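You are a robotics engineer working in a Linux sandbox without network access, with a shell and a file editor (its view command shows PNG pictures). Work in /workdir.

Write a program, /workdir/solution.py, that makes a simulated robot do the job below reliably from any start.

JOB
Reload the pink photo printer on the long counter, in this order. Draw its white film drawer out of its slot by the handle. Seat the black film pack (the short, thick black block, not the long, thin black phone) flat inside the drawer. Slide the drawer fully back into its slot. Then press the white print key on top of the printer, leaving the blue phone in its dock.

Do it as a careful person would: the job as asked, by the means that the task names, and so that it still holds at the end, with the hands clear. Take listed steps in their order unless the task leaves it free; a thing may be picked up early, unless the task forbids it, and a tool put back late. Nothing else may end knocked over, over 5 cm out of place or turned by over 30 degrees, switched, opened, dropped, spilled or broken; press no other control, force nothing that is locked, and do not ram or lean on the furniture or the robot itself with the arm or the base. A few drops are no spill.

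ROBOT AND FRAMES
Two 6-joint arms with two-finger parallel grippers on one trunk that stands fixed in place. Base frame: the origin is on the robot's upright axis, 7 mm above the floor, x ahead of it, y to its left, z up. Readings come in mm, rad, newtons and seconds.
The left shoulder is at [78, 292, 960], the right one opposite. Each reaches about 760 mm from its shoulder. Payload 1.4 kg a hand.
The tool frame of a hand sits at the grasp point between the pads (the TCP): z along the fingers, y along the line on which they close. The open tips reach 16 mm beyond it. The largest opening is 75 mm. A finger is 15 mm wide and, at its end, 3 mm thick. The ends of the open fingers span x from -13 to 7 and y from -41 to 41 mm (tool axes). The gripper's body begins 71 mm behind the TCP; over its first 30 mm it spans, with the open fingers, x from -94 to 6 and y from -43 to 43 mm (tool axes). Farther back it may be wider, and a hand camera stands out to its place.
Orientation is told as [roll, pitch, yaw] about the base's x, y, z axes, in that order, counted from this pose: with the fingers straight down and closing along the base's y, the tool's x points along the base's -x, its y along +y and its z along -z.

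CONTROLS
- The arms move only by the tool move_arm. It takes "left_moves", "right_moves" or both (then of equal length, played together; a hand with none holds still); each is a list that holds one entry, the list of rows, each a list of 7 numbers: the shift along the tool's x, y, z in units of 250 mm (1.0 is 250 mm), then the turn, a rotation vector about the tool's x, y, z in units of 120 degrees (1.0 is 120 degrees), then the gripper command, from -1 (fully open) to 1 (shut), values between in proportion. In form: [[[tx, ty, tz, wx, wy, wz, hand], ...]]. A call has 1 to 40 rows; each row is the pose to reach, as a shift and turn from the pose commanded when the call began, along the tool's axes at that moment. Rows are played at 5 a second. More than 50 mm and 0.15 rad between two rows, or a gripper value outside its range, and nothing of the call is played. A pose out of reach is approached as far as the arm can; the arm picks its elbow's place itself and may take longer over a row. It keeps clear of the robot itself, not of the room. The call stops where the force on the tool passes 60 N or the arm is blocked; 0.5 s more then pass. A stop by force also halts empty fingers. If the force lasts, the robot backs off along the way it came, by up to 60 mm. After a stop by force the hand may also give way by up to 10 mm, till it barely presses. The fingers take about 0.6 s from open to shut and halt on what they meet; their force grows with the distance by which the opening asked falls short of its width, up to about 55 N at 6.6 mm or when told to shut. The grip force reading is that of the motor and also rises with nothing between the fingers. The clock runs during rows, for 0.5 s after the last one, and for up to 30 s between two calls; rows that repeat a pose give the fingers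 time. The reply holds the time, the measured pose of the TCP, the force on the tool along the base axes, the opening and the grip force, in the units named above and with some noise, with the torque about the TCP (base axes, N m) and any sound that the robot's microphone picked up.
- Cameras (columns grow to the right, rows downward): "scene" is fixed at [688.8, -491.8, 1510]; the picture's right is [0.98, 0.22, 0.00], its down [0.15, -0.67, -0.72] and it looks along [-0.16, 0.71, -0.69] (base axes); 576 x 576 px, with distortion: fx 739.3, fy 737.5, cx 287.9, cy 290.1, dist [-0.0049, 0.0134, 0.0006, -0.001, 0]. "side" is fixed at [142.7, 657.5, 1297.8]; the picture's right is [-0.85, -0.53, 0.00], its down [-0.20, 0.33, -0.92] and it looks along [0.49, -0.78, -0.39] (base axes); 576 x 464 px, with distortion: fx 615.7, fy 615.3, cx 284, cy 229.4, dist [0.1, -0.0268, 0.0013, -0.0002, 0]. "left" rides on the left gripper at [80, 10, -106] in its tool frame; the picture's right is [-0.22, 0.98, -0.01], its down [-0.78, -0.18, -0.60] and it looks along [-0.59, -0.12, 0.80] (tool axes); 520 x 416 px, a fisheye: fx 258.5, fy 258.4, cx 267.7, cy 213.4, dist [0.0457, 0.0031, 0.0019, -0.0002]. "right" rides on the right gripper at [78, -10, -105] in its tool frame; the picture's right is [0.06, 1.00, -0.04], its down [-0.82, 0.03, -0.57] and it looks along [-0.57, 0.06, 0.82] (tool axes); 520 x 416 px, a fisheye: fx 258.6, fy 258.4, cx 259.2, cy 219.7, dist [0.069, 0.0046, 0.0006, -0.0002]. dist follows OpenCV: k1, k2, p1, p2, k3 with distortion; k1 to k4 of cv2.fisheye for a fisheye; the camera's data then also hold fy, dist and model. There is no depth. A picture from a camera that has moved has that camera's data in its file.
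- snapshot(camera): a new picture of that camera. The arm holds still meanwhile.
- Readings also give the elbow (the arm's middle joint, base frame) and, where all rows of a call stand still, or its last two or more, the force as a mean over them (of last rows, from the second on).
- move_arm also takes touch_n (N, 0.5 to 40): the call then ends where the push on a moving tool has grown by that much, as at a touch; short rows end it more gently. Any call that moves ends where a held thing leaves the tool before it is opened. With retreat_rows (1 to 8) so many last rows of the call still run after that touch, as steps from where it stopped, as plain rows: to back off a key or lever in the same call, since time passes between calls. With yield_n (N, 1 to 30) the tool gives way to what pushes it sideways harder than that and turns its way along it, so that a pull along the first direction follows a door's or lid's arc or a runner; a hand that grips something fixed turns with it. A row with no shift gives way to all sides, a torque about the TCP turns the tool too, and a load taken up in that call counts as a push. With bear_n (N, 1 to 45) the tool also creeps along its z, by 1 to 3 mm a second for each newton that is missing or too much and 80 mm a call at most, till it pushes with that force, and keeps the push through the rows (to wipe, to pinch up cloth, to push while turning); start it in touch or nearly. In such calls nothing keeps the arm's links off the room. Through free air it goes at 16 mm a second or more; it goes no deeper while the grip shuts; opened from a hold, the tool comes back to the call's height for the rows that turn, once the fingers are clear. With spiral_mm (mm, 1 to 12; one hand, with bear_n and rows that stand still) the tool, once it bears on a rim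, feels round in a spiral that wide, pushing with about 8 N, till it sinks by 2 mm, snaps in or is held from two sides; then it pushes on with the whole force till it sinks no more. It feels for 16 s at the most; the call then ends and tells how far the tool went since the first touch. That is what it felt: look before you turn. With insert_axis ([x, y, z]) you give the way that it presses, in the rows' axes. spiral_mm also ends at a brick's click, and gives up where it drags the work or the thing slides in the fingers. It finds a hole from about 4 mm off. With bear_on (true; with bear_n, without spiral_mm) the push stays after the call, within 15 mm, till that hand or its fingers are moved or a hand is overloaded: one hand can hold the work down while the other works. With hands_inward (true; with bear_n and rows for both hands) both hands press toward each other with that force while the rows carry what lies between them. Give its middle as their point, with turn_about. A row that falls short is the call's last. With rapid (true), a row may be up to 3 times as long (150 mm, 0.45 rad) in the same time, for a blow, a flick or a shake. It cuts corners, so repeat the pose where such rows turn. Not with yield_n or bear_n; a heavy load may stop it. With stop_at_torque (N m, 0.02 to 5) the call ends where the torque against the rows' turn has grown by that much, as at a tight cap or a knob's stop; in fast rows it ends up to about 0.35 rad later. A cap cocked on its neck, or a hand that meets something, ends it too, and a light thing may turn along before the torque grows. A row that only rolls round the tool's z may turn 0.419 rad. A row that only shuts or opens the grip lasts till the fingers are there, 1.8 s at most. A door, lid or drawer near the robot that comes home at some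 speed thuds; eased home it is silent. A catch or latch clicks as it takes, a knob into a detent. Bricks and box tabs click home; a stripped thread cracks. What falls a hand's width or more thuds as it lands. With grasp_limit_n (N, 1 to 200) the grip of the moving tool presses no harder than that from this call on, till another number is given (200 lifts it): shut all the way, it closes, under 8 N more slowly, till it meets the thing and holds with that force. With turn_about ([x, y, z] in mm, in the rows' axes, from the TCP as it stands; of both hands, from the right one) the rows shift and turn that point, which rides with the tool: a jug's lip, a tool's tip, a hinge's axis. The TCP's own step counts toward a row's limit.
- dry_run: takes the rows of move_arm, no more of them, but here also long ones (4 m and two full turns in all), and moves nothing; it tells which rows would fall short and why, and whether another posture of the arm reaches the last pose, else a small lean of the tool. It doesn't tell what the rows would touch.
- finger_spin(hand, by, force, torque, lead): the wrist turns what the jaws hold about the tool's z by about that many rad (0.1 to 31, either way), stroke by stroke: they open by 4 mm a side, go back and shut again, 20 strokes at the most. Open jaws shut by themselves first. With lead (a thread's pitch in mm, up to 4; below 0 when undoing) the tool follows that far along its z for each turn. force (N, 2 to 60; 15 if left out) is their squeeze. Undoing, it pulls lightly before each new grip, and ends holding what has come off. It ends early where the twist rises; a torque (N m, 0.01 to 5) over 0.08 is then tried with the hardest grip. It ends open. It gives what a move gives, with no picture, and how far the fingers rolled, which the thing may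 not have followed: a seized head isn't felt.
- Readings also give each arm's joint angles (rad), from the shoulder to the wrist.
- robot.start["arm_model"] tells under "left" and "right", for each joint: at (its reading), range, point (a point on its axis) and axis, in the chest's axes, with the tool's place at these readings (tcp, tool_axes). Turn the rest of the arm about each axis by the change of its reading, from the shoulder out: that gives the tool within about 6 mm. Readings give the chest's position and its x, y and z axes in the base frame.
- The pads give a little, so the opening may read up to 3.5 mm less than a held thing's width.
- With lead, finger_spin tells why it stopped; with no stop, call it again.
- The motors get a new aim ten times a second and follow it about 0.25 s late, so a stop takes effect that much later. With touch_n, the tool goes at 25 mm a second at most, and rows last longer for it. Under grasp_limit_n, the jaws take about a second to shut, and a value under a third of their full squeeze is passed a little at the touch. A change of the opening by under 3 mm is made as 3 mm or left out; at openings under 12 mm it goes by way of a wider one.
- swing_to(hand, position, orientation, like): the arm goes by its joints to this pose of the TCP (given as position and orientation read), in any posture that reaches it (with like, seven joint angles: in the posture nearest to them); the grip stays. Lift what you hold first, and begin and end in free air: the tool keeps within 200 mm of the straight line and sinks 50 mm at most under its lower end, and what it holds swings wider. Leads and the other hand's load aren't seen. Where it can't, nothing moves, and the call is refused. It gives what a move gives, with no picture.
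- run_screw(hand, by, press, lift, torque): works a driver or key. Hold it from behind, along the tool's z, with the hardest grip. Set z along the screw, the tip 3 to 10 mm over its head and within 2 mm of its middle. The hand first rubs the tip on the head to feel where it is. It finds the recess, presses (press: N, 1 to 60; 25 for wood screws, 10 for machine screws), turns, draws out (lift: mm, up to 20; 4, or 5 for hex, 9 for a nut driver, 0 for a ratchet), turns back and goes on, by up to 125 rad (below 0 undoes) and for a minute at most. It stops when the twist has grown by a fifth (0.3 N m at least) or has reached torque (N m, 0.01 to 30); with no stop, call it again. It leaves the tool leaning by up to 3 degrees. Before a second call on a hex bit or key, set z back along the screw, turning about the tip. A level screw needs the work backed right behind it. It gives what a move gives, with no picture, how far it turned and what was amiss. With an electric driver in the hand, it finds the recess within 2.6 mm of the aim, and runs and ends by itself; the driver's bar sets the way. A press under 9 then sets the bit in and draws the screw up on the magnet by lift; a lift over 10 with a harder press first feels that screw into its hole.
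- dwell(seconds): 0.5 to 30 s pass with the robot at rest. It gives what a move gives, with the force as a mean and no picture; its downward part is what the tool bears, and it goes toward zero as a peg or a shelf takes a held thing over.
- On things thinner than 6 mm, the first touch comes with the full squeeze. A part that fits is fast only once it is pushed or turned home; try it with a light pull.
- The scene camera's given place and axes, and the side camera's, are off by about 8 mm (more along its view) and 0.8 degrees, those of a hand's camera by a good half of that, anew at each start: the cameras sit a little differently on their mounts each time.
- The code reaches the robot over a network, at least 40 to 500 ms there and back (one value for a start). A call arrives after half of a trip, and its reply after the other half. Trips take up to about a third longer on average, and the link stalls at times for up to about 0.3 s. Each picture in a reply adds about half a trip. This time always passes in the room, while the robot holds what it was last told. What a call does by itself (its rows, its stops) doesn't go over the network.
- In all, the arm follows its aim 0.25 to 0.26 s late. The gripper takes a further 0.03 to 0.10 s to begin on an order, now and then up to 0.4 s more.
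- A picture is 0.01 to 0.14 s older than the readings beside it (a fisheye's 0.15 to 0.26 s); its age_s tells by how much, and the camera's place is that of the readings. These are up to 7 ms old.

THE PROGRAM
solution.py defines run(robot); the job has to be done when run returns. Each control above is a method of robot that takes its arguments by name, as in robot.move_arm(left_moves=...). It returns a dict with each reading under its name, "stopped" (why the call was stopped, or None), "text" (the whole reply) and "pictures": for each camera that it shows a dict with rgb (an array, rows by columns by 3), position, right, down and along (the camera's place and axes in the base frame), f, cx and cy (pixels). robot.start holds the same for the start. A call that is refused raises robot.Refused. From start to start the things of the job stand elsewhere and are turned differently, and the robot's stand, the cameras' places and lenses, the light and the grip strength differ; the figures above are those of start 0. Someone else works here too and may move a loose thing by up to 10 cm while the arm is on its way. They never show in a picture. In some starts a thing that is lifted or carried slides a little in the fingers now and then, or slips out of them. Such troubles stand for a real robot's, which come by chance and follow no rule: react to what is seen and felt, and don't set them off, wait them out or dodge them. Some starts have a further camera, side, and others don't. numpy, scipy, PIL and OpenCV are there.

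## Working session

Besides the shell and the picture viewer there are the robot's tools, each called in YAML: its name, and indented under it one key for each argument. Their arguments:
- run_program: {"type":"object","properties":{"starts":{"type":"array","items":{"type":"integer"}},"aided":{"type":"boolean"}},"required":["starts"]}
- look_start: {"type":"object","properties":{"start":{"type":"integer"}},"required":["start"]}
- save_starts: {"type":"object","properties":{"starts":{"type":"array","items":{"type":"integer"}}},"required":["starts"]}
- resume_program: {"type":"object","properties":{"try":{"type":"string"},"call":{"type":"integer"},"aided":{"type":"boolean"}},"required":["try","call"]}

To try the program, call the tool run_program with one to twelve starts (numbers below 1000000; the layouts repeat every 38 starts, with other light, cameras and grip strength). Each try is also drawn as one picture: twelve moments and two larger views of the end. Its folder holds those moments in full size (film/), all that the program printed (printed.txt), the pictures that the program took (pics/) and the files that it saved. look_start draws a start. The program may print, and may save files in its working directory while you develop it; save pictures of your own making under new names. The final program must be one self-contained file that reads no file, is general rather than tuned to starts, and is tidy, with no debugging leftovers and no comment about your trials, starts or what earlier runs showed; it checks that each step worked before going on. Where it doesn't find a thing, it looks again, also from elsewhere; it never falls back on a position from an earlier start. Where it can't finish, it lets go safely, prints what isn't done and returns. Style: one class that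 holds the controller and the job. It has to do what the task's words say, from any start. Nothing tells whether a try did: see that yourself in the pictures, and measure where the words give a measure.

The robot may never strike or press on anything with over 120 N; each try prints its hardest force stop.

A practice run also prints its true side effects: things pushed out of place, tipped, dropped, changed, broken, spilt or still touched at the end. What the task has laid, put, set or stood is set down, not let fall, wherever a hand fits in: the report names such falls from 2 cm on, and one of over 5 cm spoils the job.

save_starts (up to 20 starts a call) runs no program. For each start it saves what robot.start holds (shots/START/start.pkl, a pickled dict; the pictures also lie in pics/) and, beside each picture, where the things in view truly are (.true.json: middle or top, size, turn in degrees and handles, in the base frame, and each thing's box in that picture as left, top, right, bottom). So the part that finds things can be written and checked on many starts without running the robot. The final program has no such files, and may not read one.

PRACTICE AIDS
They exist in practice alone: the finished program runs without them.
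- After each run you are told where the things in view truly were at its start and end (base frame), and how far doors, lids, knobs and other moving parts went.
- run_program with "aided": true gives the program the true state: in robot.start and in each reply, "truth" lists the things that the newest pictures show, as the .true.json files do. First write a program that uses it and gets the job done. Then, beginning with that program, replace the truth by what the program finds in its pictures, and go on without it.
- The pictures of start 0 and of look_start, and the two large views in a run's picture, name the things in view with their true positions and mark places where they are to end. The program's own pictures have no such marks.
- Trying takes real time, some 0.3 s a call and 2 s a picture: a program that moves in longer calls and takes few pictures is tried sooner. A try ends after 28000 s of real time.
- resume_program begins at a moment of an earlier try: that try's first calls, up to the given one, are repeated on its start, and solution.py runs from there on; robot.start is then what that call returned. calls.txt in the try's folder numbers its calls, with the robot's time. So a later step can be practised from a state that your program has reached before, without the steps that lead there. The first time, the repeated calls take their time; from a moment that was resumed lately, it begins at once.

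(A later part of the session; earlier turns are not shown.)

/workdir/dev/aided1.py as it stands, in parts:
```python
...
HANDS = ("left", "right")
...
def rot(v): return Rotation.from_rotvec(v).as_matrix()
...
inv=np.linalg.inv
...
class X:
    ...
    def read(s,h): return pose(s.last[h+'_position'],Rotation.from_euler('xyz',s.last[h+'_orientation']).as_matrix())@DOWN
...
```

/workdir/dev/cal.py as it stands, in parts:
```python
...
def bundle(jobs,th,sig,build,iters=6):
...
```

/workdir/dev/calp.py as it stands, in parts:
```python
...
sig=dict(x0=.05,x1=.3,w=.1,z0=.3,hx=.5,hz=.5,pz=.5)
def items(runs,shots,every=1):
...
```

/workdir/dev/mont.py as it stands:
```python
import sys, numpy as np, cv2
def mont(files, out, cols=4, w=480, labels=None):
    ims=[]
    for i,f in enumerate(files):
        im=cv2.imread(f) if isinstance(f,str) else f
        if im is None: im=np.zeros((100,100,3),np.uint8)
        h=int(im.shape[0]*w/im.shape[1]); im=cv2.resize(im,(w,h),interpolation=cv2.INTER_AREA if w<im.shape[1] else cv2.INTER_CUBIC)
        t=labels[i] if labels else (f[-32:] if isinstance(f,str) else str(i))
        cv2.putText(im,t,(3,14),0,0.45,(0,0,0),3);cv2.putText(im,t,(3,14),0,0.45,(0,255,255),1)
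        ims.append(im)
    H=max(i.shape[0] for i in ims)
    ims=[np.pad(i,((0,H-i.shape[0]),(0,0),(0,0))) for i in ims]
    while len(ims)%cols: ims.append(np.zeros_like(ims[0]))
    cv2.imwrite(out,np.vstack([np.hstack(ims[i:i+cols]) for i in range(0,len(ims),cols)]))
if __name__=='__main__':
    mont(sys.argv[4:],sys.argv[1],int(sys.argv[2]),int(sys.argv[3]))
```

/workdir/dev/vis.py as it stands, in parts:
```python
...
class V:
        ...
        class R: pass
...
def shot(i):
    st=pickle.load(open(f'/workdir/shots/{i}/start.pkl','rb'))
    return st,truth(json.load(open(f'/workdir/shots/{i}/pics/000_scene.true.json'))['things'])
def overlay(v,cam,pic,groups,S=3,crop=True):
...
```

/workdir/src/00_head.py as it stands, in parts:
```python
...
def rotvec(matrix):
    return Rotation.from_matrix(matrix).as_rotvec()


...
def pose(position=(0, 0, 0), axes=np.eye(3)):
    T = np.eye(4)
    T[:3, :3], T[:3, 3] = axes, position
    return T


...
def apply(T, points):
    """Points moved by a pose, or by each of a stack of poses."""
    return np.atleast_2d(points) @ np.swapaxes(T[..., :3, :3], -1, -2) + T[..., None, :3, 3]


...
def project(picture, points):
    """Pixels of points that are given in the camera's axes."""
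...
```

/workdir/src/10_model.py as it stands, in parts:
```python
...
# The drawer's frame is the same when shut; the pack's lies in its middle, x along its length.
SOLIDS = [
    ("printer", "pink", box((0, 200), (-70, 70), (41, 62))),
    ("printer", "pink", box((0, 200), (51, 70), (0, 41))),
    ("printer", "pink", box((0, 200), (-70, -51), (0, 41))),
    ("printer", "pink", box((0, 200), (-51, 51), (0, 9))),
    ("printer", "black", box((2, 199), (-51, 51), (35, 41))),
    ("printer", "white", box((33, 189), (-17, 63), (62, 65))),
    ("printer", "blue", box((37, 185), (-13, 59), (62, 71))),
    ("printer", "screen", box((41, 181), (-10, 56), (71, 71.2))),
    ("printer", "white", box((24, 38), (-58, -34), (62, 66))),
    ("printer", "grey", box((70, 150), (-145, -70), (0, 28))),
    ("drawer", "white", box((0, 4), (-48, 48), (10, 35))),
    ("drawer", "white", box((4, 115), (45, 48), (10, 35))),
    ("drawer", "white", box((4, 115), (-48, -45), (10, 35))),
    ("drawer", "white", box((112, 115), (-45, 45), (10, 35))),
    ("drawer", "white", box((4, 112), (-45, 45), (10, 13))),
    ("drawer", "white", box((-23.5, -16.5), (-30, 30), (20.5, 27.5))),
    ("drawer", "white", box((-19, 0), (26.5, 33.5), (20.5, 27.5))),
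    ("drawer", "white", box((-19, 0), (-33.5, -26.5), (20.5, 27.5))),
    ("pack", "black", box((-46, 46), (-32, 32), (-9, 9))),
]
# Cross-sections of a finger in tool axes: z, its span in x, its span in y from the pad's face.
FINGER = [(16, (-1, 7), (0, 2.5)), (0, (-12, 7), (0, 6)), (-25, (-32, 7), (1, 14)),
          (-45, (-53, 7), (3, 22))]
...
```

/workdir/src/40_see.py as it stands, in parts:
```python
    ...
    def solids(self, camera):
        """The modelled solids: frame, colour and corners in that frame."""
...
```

View /workdir/view/a.png

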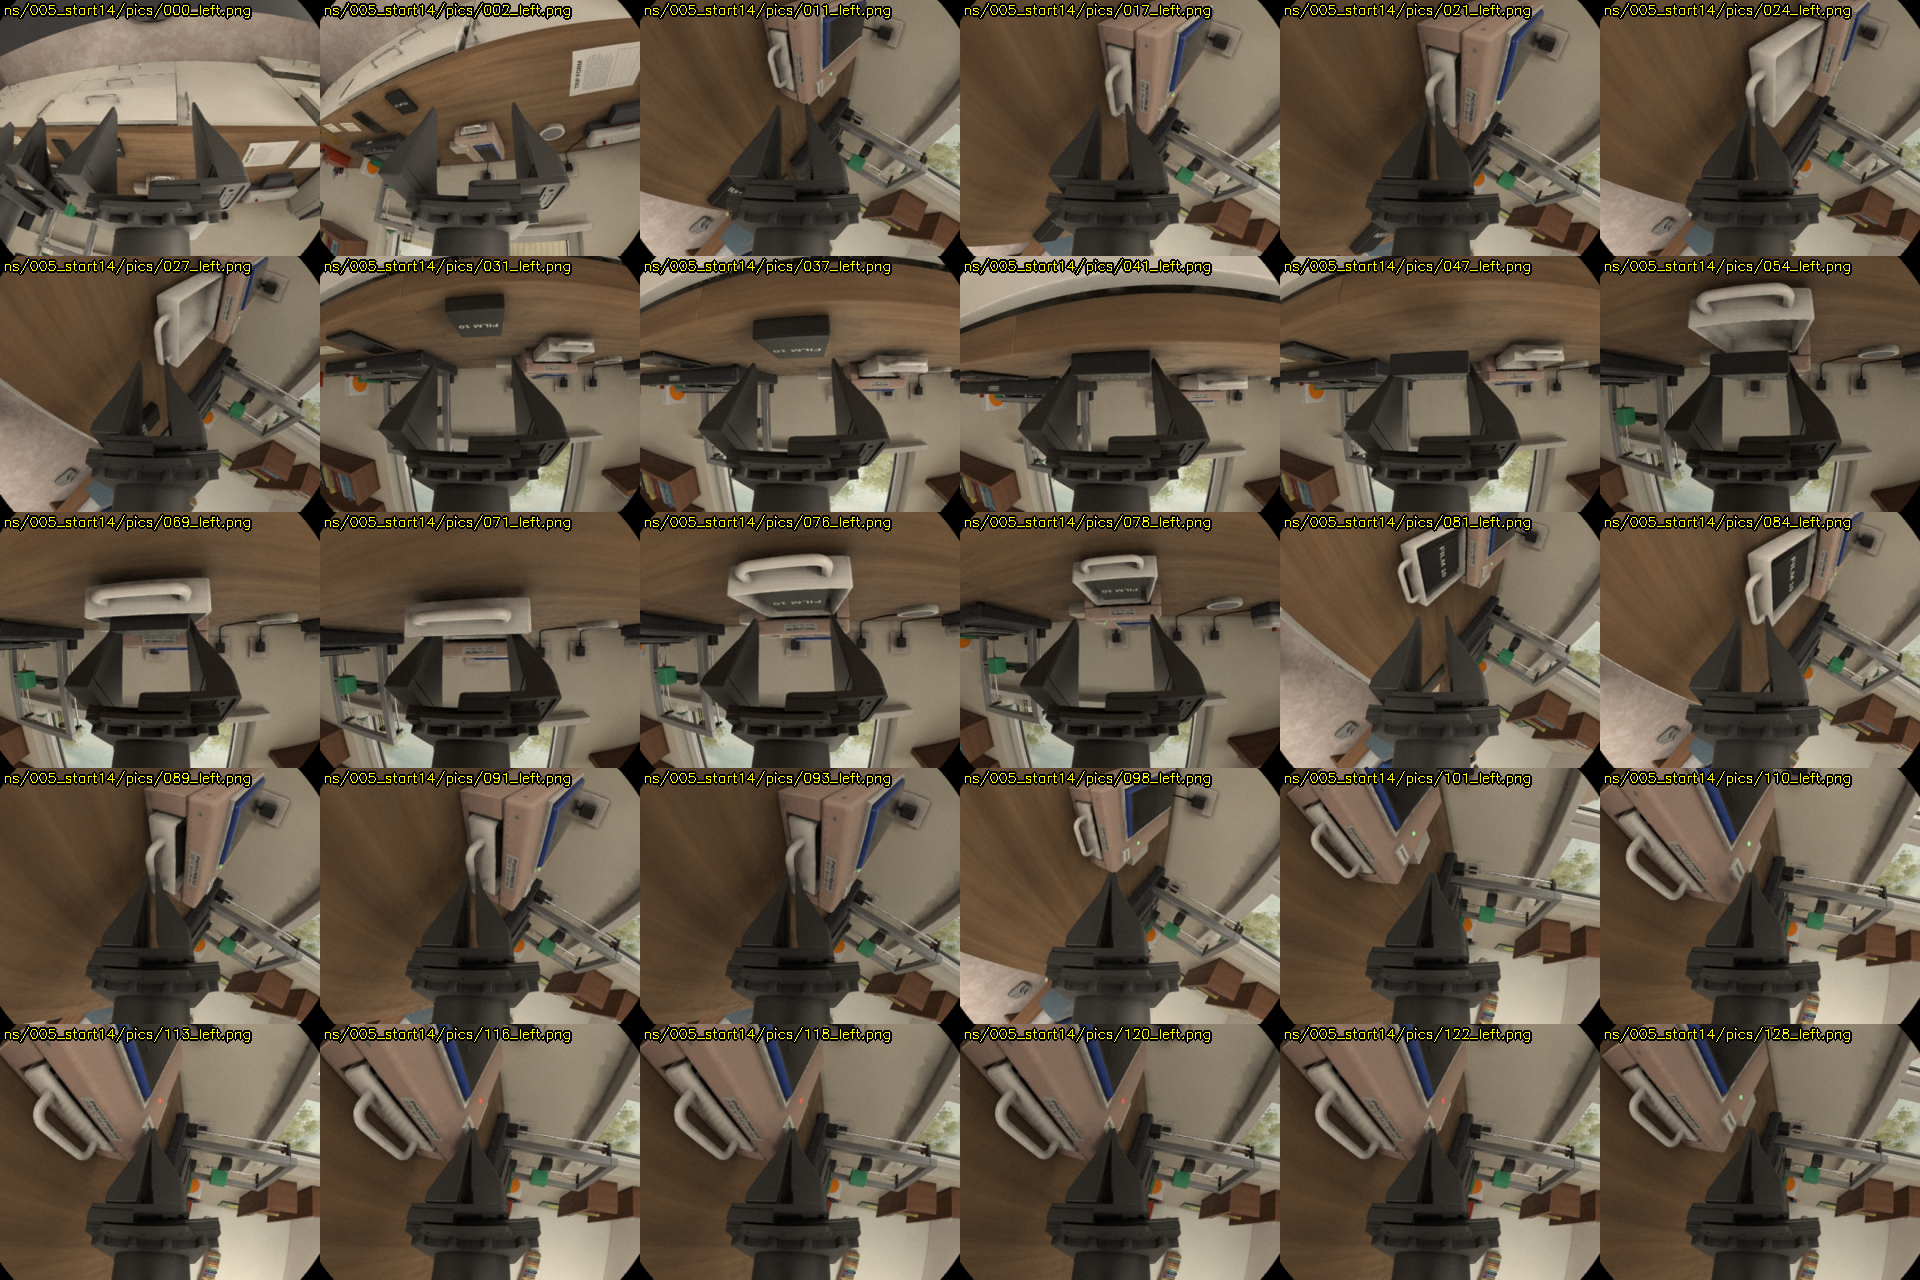

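```bash
cd /workdir && python3 - <<'E'
import sys;sys.path.insert(0,'dev')
from mont import mont;import cv2
d='runs/005_start14/pics/'
def c(f,x0,y0,x1,y1): return cv2.imread(d+f)[y0:y1,x0:x1]
mont([c('024_left.png',200,0,440,220),c('081_left.png',160,0,400,220),c('054_left.png',120,20,360,240),c('017_left.png',160,20,400,240),c('110_left.png',160,100,400,320),c('031_left.png',80,130,440,400)],'view/a.png',3,600)
E
```

```text
(no output)
```

View /workdir/view/a.png

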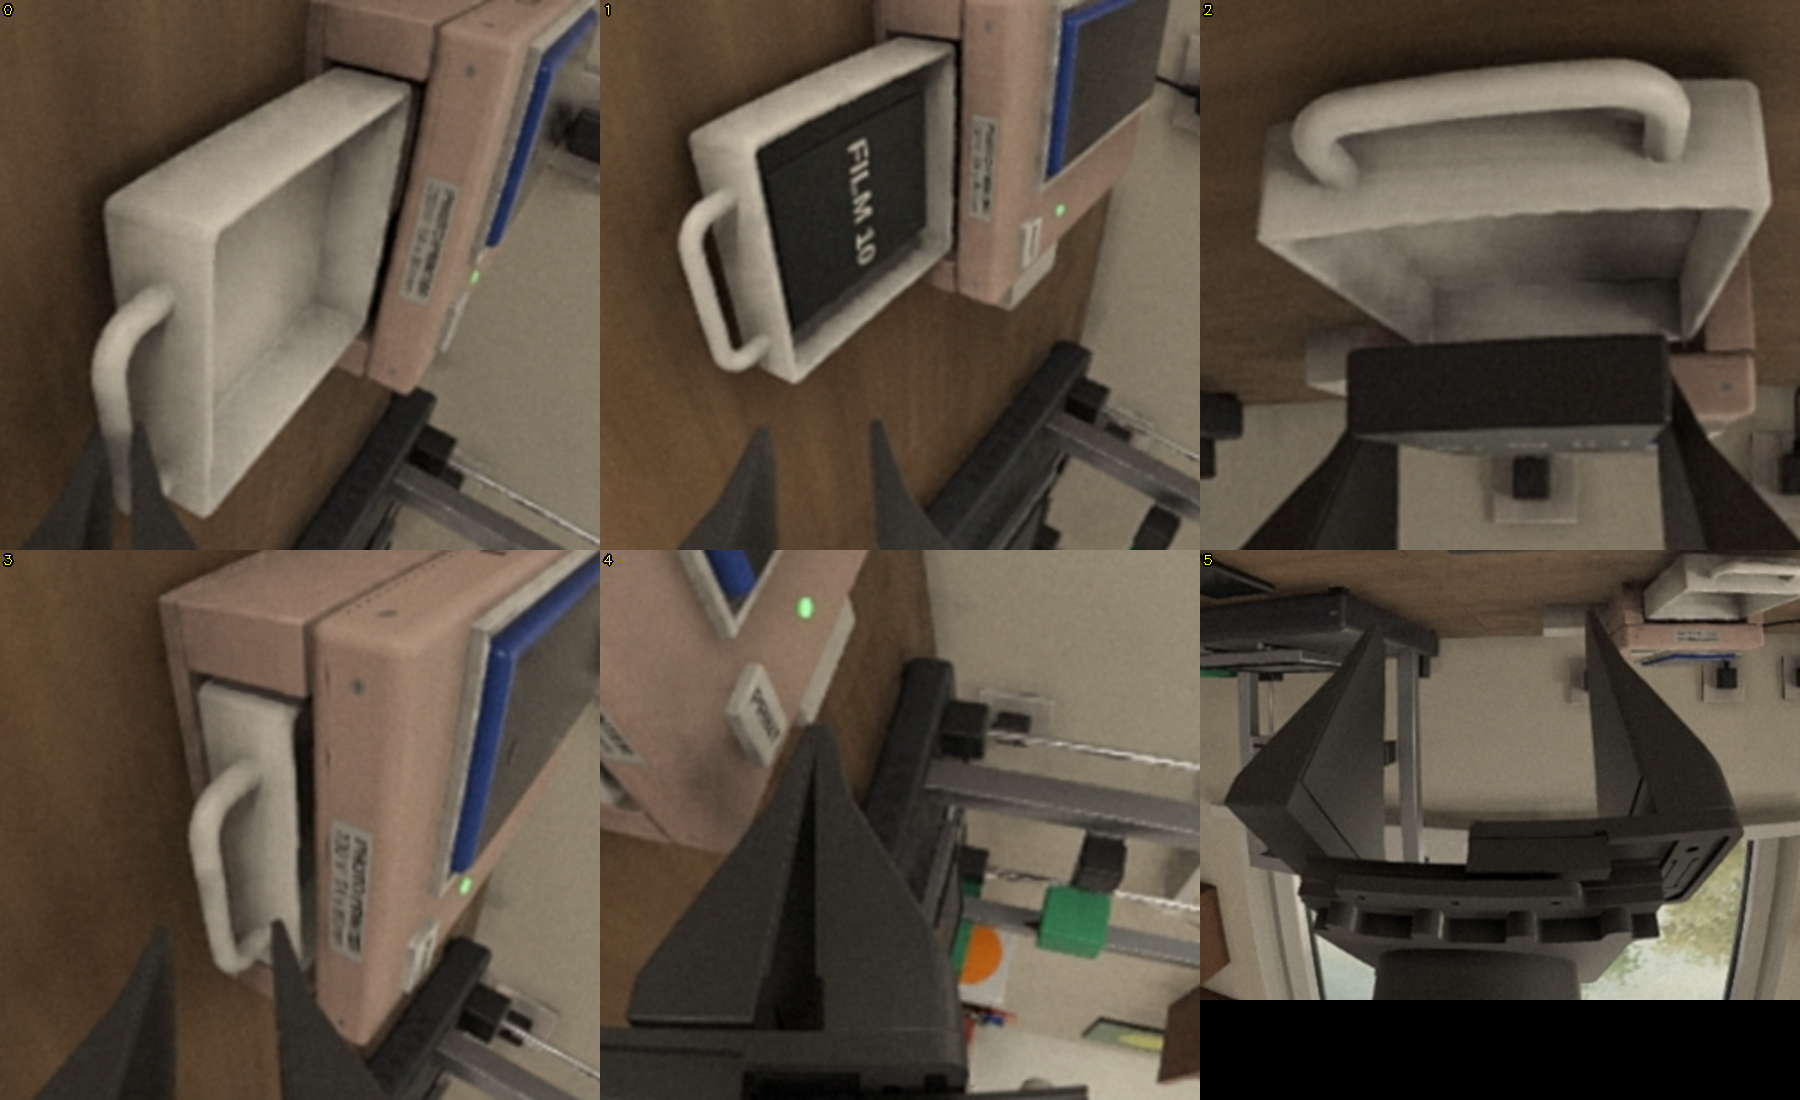

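```bash
cd /workdir && python3 - <<'E'
import re
s=open('src/10_model.py').read()
a=s.index('SOLIDS = [');b=s.index('# Cross-sections')
s=s[:a]+'''SOLIDS = [
    ("printer", "pink", box((0, 199), (-69.3, 69.3), (41, 61.7))),
    ("printer", "pink", box((0, 199), (51.7, 69.3), (0, 41))),
    ("printer", "pink", box((0, 199), (-69.3, -51.7), (0, 41))),
    ("printer", "pink", box((0, 199), (-51.7, 51.7), (0, 9))),
    ("printer", "black", box((1.5, 190), (-51.7, 51.7), (35.4, 41))),
    ("printer", "white", box((32.7, 188), (-17.5, 62.6), (61.7, 66.5))),
    ("printer", "blue", box((35.7, 184.3), (-11, 57), (61.7, 71))),
    ("printer", "screen", box((40.2, 179.5), (-10, 54.6), (71, 71.2))),
    ("printer", "white", box((23, 37), (-57.2, -35.7), (61.7, 66.5))),
    ("printer", "grey", box((95, 164), (-145, -69.3), (0, 30))),
    ("drawer", "white", box((-1, 4), (-48, 48), (9.3, 35.4))),
    ("drawer", "white", box((4, 115), (45, 48), (9.3, 35.4))),
    ("drawer", "white", box((4, 115), (-48, -45), (9.3, 35.4))),
    ("drawer", "white", box((112, 115), (-45, 45), (9.3, 35.4))),
    ("drawer", "white", box((4, 112), (-45, 45), (9.3, 13))),
    ("drawer", "white", box((-23.8, -18.6), (-27.3, 27.3), (21.3, 26.5))),
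    ("drawer", "white", box((-20, -1), (26.6, 31.8), (21.3, 26.5))),
    ("drawer", "white", box((-20, -1), (-31.8, -26.6), (21.3, 26.5))),
    ("pack", "black", box((-46, 46), (-32, 32), (-9, 9))),
]
'''+s[b:]
open('src/10_model.py','w').write(s)
E
cat > dev/calf.py <<'E'
from cal import *
def build(t):
    vis.FINGER[:]=[(z,(t[f'xa{i}'],t[f'xb{i}']),(t[f'ya{i}'],t[f'yb{i}'])) for i,z in enumerate((t['z0'],4,-8,-25,-45))]
th=dict(z0=16.);sig=dict(z0=0)
for i,(a,b,c,d) in enumerate([(-1,6,0,2.2),(-10,7,0,4.5),(-20,7,0,8),(-34,7,0,15),(-53,7,0,22)]):
    th.update({f'xa{i}':a,f'xb{i}':b,f'ya{i}':c,f'yb{i}':d});sig.update({f'xa{i}':3,f'xb{i}':1 if i==0 else 0,f'ya{i}':[0,0,.05,.1,.2][i]})
jobs=[]
for i in list(range(20))+list(range(38,58)):
    st,T=shot(i)
    for h in HANDS:
        def mk(st=st,h=h): return V(st),h,st['pictures'][h],[h]
        jobs.append(mk)
out=bundle(jobs,th,sig,build)
D=[];M=[]
for v,cam,pic,fr,m in out:
    v0=V(v.robot.start);d=inv(v0.local[cam+' camera'])@v.local[cam+' camera'];D.append(np.r_[d[:3,3],np.degrees(rotvec(d[:3,:3]))]);M.append(abs(v.local[cam+' camera'][:3,3]))
np.set_printoptions(precision=2)
print(np.mean(D,0),np.std(D,0),np.abs(D).max(0),np.mean(M,0),np.std(M,0))
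print([(z,tuple(np.round(a,1)),tuple(np.round(b,1))) for z,a,b in vis.FINGER])
out.sort(key=lambda o:o[4]);out=out[:4]+out[30:32]
mont([overlay(v,c,p,[f]) for v,c,p,f,m in out],'/workdir/view/a.png',3,560,['%.2f'%o[4] for o in out])
E
cd dev && time python3 calf.py
```

```text
0 merit mean 0.609 [ 0.  0.  0. 42. 44. 45.]
1 merit mean 0.711 [ 0. 41. 46. 48. 51. 52.]
2 merit mean 0.721 [ 0. 42. 47. 47. 49. 49.]
3 merit mean 0.722 [ 0. 41. 47. 48. 49. 54.]
4 merit mean 0.719 [ 0. 41. 47. 48. 50. 54.]
5 merit mean 0.719 [ 0. 42. 48. 48. 49. 53.]
xa0=5.0(0.5), xb0=3.6(0.2), yb0=3.9(0.1), xa1=-12.5(0.3), yb1=3.8(0.1), xa2=-20.1(0.3), ya2=-0.1(0.0), yb2=5.3(0.2), xa3=-31.5(0.3), ya3=0.0(0.1), yb3=10.8(0.2), xa4=-47.2(0.9), ya4=0.5(0.2), yb4=19.7(0.2)
[-0.14  1.74 -2.31 -0.13 -0.01  0.03] [2.42 2.32 5.72 0.14 0.13 0.21] [ 6.35  5.97 13.98  0.42  0.31  0.56] [ 83.64   8.01 107.81] [5.03 4.91 4.94]
[(16.0, (np.float64(5.0), np.float64(3.6)), (np.float64(0.0), np.float64(3.9))), (4, (np.float64(-12.5), np.float64(7.0)), (np.float64(0.0), np.float64(3.8))), (-8, (np.float64(-20.1), np.float64(7.0)), (np.float64(-0.1), np.float64(5.3))), (-25, (np.float64(-31.5), np.float64(7.0)), (np.float64(0.0), np.float64(10.8))), (-45, (np.float64(-47.2), np.float64(7.0)), (np.float64(0.5), np.float64(19.7)))]
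real	0m37.208s
user	0m33.799s
sys	0m3.371s
```

View /workdir/view/a.png

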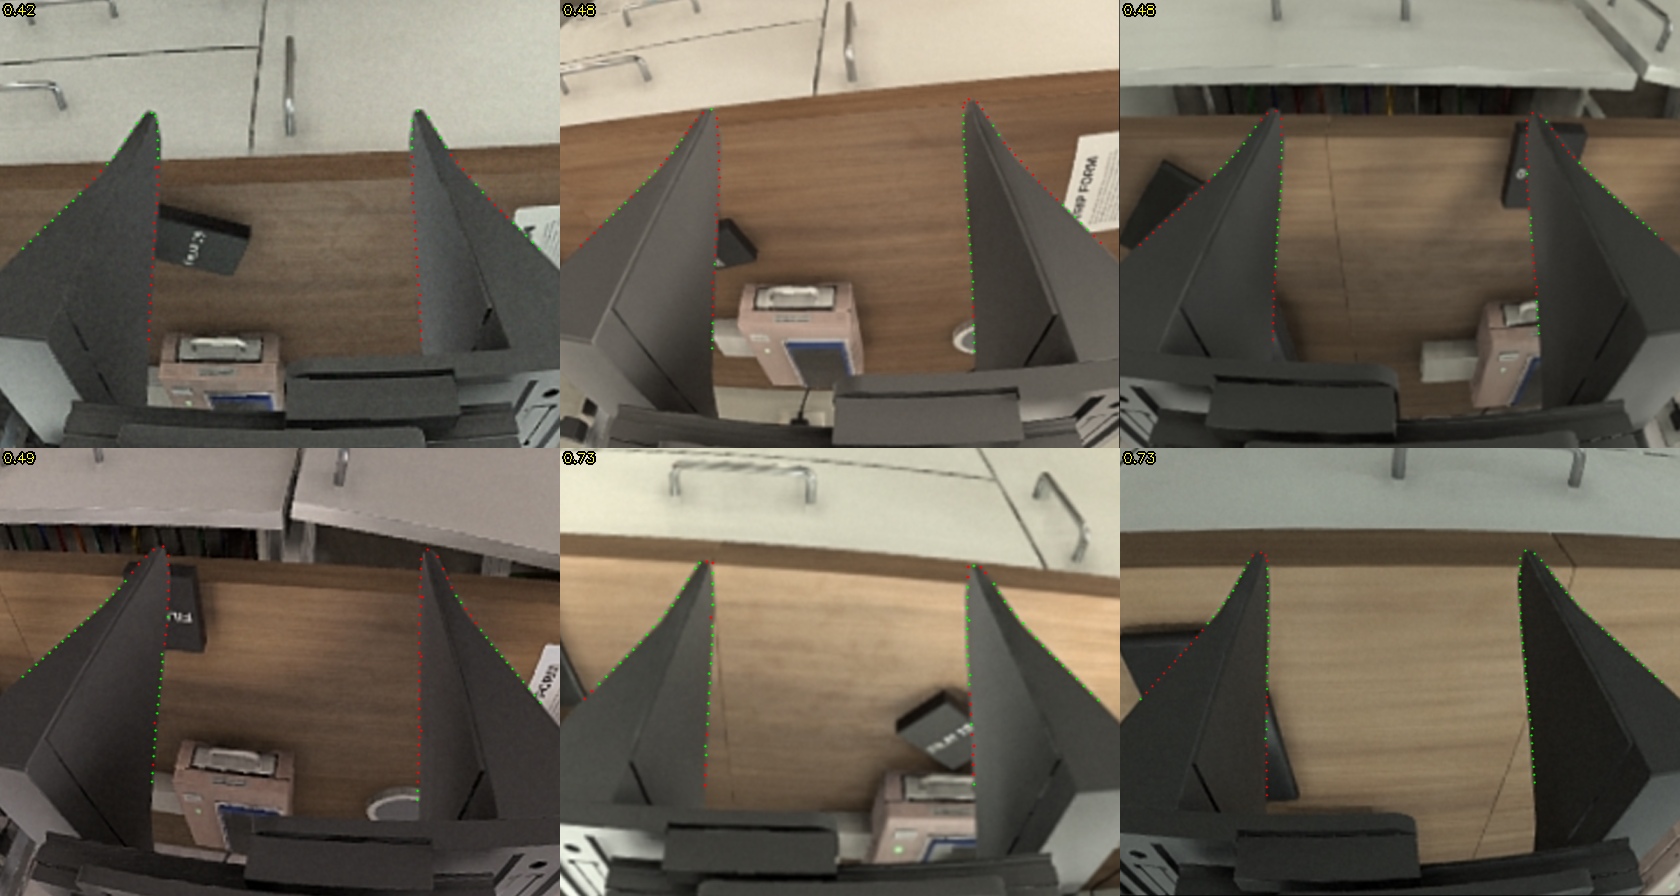

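```bash
cd /workdir/dev && cat > calf2.py <<'E'
from cal import *
from calp import items
def build(t):
    vis.FINGER[:]=[(z,(t[f'xa{i}'],t[f'xb{i}']),(t[f'ya{i}']+t['ya'],t[f'yb{i}'])) for i,z in enumerate((t['z0'],8,-6,-25,-45))]
th=dict(z0=16.,ya=-.5);sig=dict(z0=0,ya=1)
for i,(a,b,c,d) in enumerate([(2,5.5,0,2.5),(-9,7,0,3.5),(-18,7,0,5),(-31,7,0,11),(-47,7,0,20)]):
    th.update({f'xa{i}':a,f'xb{i}':b,f'ya{i}':c,f'yb{i}':d});sig.update({f'xa{i}':1 if i==0 else 3,f'xb{i}':1 if i==0 else .5,f'ya{i}':[0,0,.05,.1,.2][i]})
groups=[]
for i in list(range(20))+list(range(38,58)):
    st,T=shot(i)
    for h in HANDS: groups.append([(st,st,h,st['pictures'][h])])
for f in ['002_start9','003_start2','005_start14','006_start1','006_start16','006_start17']:
    G={}
    for st,last,T,c,p,n in items([f],[]):
        if c in HANDS and last[c+'_finger_force']<5 or c in HANDS and last[c+'_gripper_width']<1: G.setdefault(c,[]).append((st,last,c,p))
    for g in G.values():
        print(f,[round(x[1][x[2]+'_gripper_width']) for x in g]);groups.append(g)
th0=dict(th);names=[k for k in th if sig.get(k,3)>0]
for it in range(6):
    H=np.diag([1/sig.get(k,3)**2 for k in names]);g=H@np.array([th0[k]-th[k] for k in names]);ms=[];D=[];out=[]
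    for grp in groups:
        As,Bs,ws,rs=[],[],[],[];Z=[]
        for st,last,cam,pic in grp:
            build(th);v=V(st);v.last=last;c0=v.local[cam+' camera'];fr=[cam];m=v.fit(cam,pic,fr,.4);ms.append(m)
            for k in [k for k in pic if isinstance(k,tuple)]: del pic[k]
            if not m: continue
            out.append((v,cam,pic,fr,m))
            d=v.dev[0];e=d['edges'];W=inv(v.local[cam+' camera']);Z.append(np.r_[last[cam+'_gripper_width'],(inv(c0)@v.local[cam+' camera'])[:3,3]])
            def pix(t):
                build(t);own=np.array([s[2] for s in v.solids(cam)]);p=own[e['solid'],e['a']]*(1-e['part'])+own[e['solid'],e['b']]*e['part']
                return np.sum(project(pic,apply(W,p))*e['normal'],1)
            p0=pix(th);Bs.append(np.array([(pix({**th,k:th[k]+.05})-p0)/.05 for k in names]).T)
            As.append(d['A']);ws.append(d['w']);rs.append(d['res']+d['A']@d['z'])
        if not As: continue
        D.append(np.mean(Z,0)[1:])
        if it==5 and len(Z)>2:
            Z=np.array(Z);print([(int(w),Z[abs(Z[:,0]-w)<10,1:].mean(0)) for w in (75,24,0) if (abs(Z[:,0]-w)<10).any()])
        A,B,w,r=map(np.concatenate,(As,Bs,ws,rs))
        AA=np.eye(A.shape[1])+A.T@(w[:,None]*A);AB=A.T@(w[:,None]*B);ga=A.T@(w*r)
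        H=H+B.T@(w[:,None]*B)-AB.T@np.linalg.solve(AA,AB);g=g+B.T@(w*r)-AB.T@np.linalg.solve(AA,ga)
    dx=np.linalg.solve(H,g)
    for k,x in zip(names,dx): th[k]+=x
    print(it,'merit mean %.3f'%np.mean(ms),np.round(np.sort(ms)[:6]*100),np.mean(D,0),np.std(D,0))
print(', '.join(f'{k}={th[k]:.1f}({s:.1f})' for k,s in zip(names,np.sqrt(np.diag(inv(H))))));build(th)
out=out[80:][::len(out[80:])//6][:6]
mont([overlay(v,c,p,[f]) for v,c,p,f,m in out],'/workdir/view/a.png',3,560,['%.2f'%o[4] for o in out])
E
time python3 calf2.py
```

```text
002_start9 [75, 75, 40, 20, 0, 20]
003_start2 [24, 24, 24, 24, 24, 75, 75, 75, 75, 75, 75, 74, 75]
003_start2 [75, 75]
005_start14 [75, 24, 24, 22, 75, 75, 75, 72, 72, 24, 24, 0, 0, 0, 0, 0, 0]
005_start14 [75, 75]
006_start1 [75, 0, 0, 0, 0, 0]
006_start1 [75]
006_start16 [75, 0, 0, 0]
006_start16 [75]
006_start17 [75]
006_start17 [75, 0, 0, 0]
0 merit mean 0.655 [ 0.  0.  0. 41. 41. 42.] [-0.2  1.4 -1.1] [2.4 2.4 5.4]
1 merit mean 0.662 [ 0.  0.  0.  0.  0. 41.] [-0.1  1.8 -4.2] [2.5 2.4 5.7]
2 merit mean 0.664 [ 0.  0.  0.  0.  0. 40.] [-0.1  2.5 -5.1] [2.5 2.4 5.9]
3 merit mean 0.659 [0. 0. 0. 0. 0. 0.] [-0.1  2.9 -5.9] [2.5 2.4 5.9]
4 merit mean 0.652 [0. 0. 0. 0. 0. 0.] [-0.1  3.4 -6.7] [2.5 2.4 5.9]
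[(75, array([ -1.5,   4.1, -15.7])), (24, array([ -1.2,   4.4, -11.2])), (0, array([ -1.8,   3.6, -10.6]))]
[(75, array([  0.8,   7.3, -17.4])), (24, array([  0.9,   7.5, -16.9]))]
[(75, array([ 2. ,  6.3, -6. ])), (24, array([ 2.5,  6.5, -5.8]))]
[(0, array([-0.9,  0.3, -2.8]))]
[(0, array([-0.7,  8.4, -0.3]))]
5 merit mean 0.497 [0. 0. 0. 0. 0. 0.] [-0.2  3.9 -7.6] [2.5 2.5 5.8]
ya=0.4(0.0), xa0=7.1(0.8), xb0=3.3(0.6), yb0=3.0(0.2), xa1=-3.8(0.4), xb1=6.7(0.3), yb1=3.4(0.1), xa2=-15.9(0.3), xb2=8.0(0.3), ya2=-0.2(0.0), yb2=4.7(0.1), xa3=-30.1(0.3), xb3=9.0(0.2), ya3=0.4(0.0), yb3=8.5(0.2), xa4=-47.6(0.8), xb4=8.7(0.3), ya4=1.4(0.1), yb4=17.5(0.3)
real	1m3.393s
user	0m56.622s
sys	0m6.751s
```

View /workdir/view/a.png

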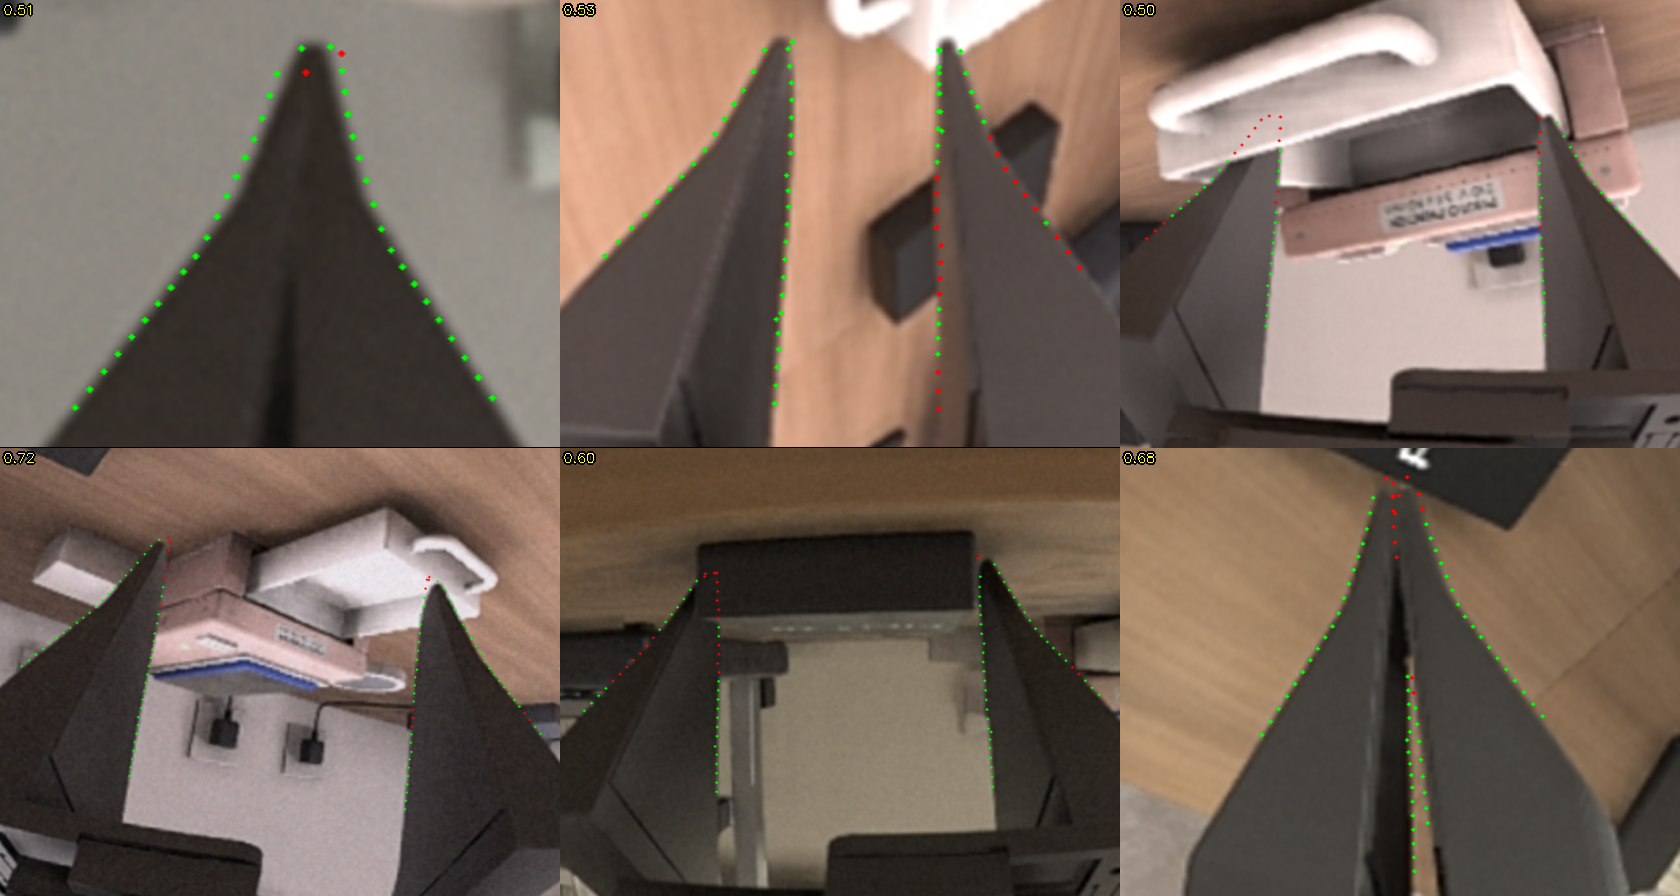

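```bash
cd /workdir/dev && cat > calf2.py <<'E'
from cal import *
from calp import items
ZS=(18,10,-9,-42)
def build(t):
    vis.FINGER[:]=[(z,(t[f'xa{i}'],t[f'xb{i}']),(0,t[f'yb{i}'])) for i,z in enumerate(ZS)]
th={};sig={}
for i,(a,b,d) in enumerate([(0,4,2.5),(-9.5,6,3.3),(-22,7,6),(-47,7,19.5)]):
    th.update({f'xa{i}':a,f'xb{i}':b,f'yb{i}':d});sig.update({f'xb{i}':0})
groups=[]
for i in list(range(20))+list(range(38,58)):
    st,T=shot(i)
    for h in HANDS: groups.append((st,st,h,st['pictures'][h]))
names=[k for k in th if sig.get(k,3)>0]
def one(st,last,cam,pic):
    v=V(st);v.last=last;c0=v.local[cam+' camera'];m=v.fit(cam,pic,[cam],.4)
    for k in [k for k in pic if isinstance(k,tuple)]: del pic[k]
    d=inv(c0)@v.local[cam+' camera']
    return v,cam,pic,m,np.r_[d[:3,3],rotvec(d[:3,:3])]
for it in range(7):
    build(th);R=[one(*g) for g in groups];ms=[r[3] for r in R];R=[r for r in R if r[3]];D=np.array([r[4] for r in R]);mean=D.mean(0)
    H=np.eye(len(names))*.1;g=0
    for v,cam,pic,m,_ in R:
        d=v.dev[0];e=d['edges']
        def pix(t,W):
            build(t);own=np.array([s[2] for s in v.solids(cam)]);p=own[e['solid'],e['a']]*(1-e['part'])+own[e['solid'],e['b']]*e['part']
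            return np.sum(project(pic,apply(W,p))*e['normal'],1)
        C=v.local[cam+' camera'];W=inv(C@pose(-mean[:3],rot(-mean[3:])));p0=pix(th,W);r=d['res']+pix(th,inv(C))-p0
        B=np.array([(pix({**th,k:th[k]+.05},W)-p0)/.05 for k in names]).T
        H=H+B.T@(d['w'][:,None]*B);g=g+B.T@(d['w']*r)
    for k,x in zip(names,np.linalg.solve(H,g)): th[k]+=x
    th['xa0']=min(th['xa0'],2)
    print(it,'merit mean %.3f'%np.mean(ms),np.round(np.sort(ms)[:6]*100),mean[:3],np.std(D,0)[:3],'rms %.2f'%np.sqrt(np.mean([np.average(r[0].dev[0]['res']**2,weights=r[0].dev[0]['w']) for r in R])))
print(', '.join(f'{k}={th[k]:.1f}' for k in names));build(th)
for f in ['002_start9','003_start2','005_start14','006_start1','006_start16','006_start17']:
    for h in HANDS:
        o=[(last[c+'_gripper_width'],one(st,last,c,p)) for st,last,T,c,p,n in items([f],[]) if c==h and last[c+'_finger_force']<5 and last[c+'_gripper_width']>10]
        if len(o)>1: print(f,h,' '.join('%d:%s'%(w,r[4][:3]) for w,r in o))
mont([overlay(r[0],r[1],r[2],[[r[1]]]) for r in R[5::14]],'/workdir/view/a.png',3,560)
E
time python3 calf2.py
```

```text
0 merit mean 0.668 [ 0.  0. 43. 45. 48. 50.] [-0.1  0.  -0.5] [2.4 2.3 5.5] rms 0.69
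1 merit mean 0.694 [ 0.  0. 46. 48. 48. 49.] [-0.1  0.  -0.5] [2.4 2.3 5.6] rms 0.52
2 merit mean 0.696 [ 0.  0. 45. 48. 49. 49.] [-0.1 -0.  -0.4] [2.4 2.3 5.6] rms 0.50
3 merit mean 0.696 [ 0.  0. 45. 48. 49. 49.] [-0.1 -0.  -0.4] [2.4 2.3 5.6] rms 0.50
4 merit mean 0.695 [ 0.  0. 45. 46. 48. 49.] [-0.1 -0.  -0.4] [2.4 2.3 5.6] rms 0.51
5 merit mean 0.692 [ 0.  0.  0. 48. 49. 53.] [-0.1 -0.  -0.7] [2.5 2.3 5.6] rms 0.50
6 merit mean 0.697 [ 0.  0. 40. 47. 49. 53.] [-0.1 -0.  -0.5] [2.5 2.3 5.6] rms 0.49
xa0=2.0, yb0=3.9, xa1=-11.3, yb1=4.0, xa2=-24.3, yb2=6.2, xa3=-45.6, yb3=19.5
002_start9 left 75:[-0.9  1.  -7.5] 75:[-0.8  1.1 -7.9] 40:[-0.9  1.  -5.5] 20:[-1.7  1.5 -4.3] 20:[-1.4  0.9  2.1]
003_start2 left 24:[ 1.9  3.7 -7.6] 24:[ 1.9  3.6 -5.7] 24:[ 2.1  3.5 -3.6] 24:[ 2.1  3.5 -5.9] 24:[ 1.6  3.6 -8. ] 74:[  1.4   3.8 -10.3] 74:[ 1.4  3.6 -9.7] 74:[  1.4   3.8 -10.2] 74:[ 1.5  3.8 -9.8] 74:[ 1.4  3.7 -9.8] 74:[ 1.4  3.6 -9.7] 74:[  1.3   3.8 -10.2] 74:[  1.3   3.8 -10. ]
003_start2 right 74:[ 2.2 -5.7  5.8] 74:[ 2.  -5.6  5.9]
005_start14 left 75:[2.5 2.  1.3] 24:[2.2 2.1 0.8] 24:[1.6 1.6 5. ] 21:[2.1 1.4 4.2] 74:[2.3 2.1 1. ] 74:[2.4 1.9 1.2] 74:[2.3 2.1 0.9] 71:[2.3 1.8 1.3] 71:[2.3 1.8 1.3] 23:[2.4 1.8 1.8] 23:[2.  1.5 4.3]
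005_start14 right 75:[-2.3 -0.6 -9.9] 75:[ -2.2  -0.6 -10.2]
real	0m41.887s
user	0m38.290s
sys	0m3.579s
```

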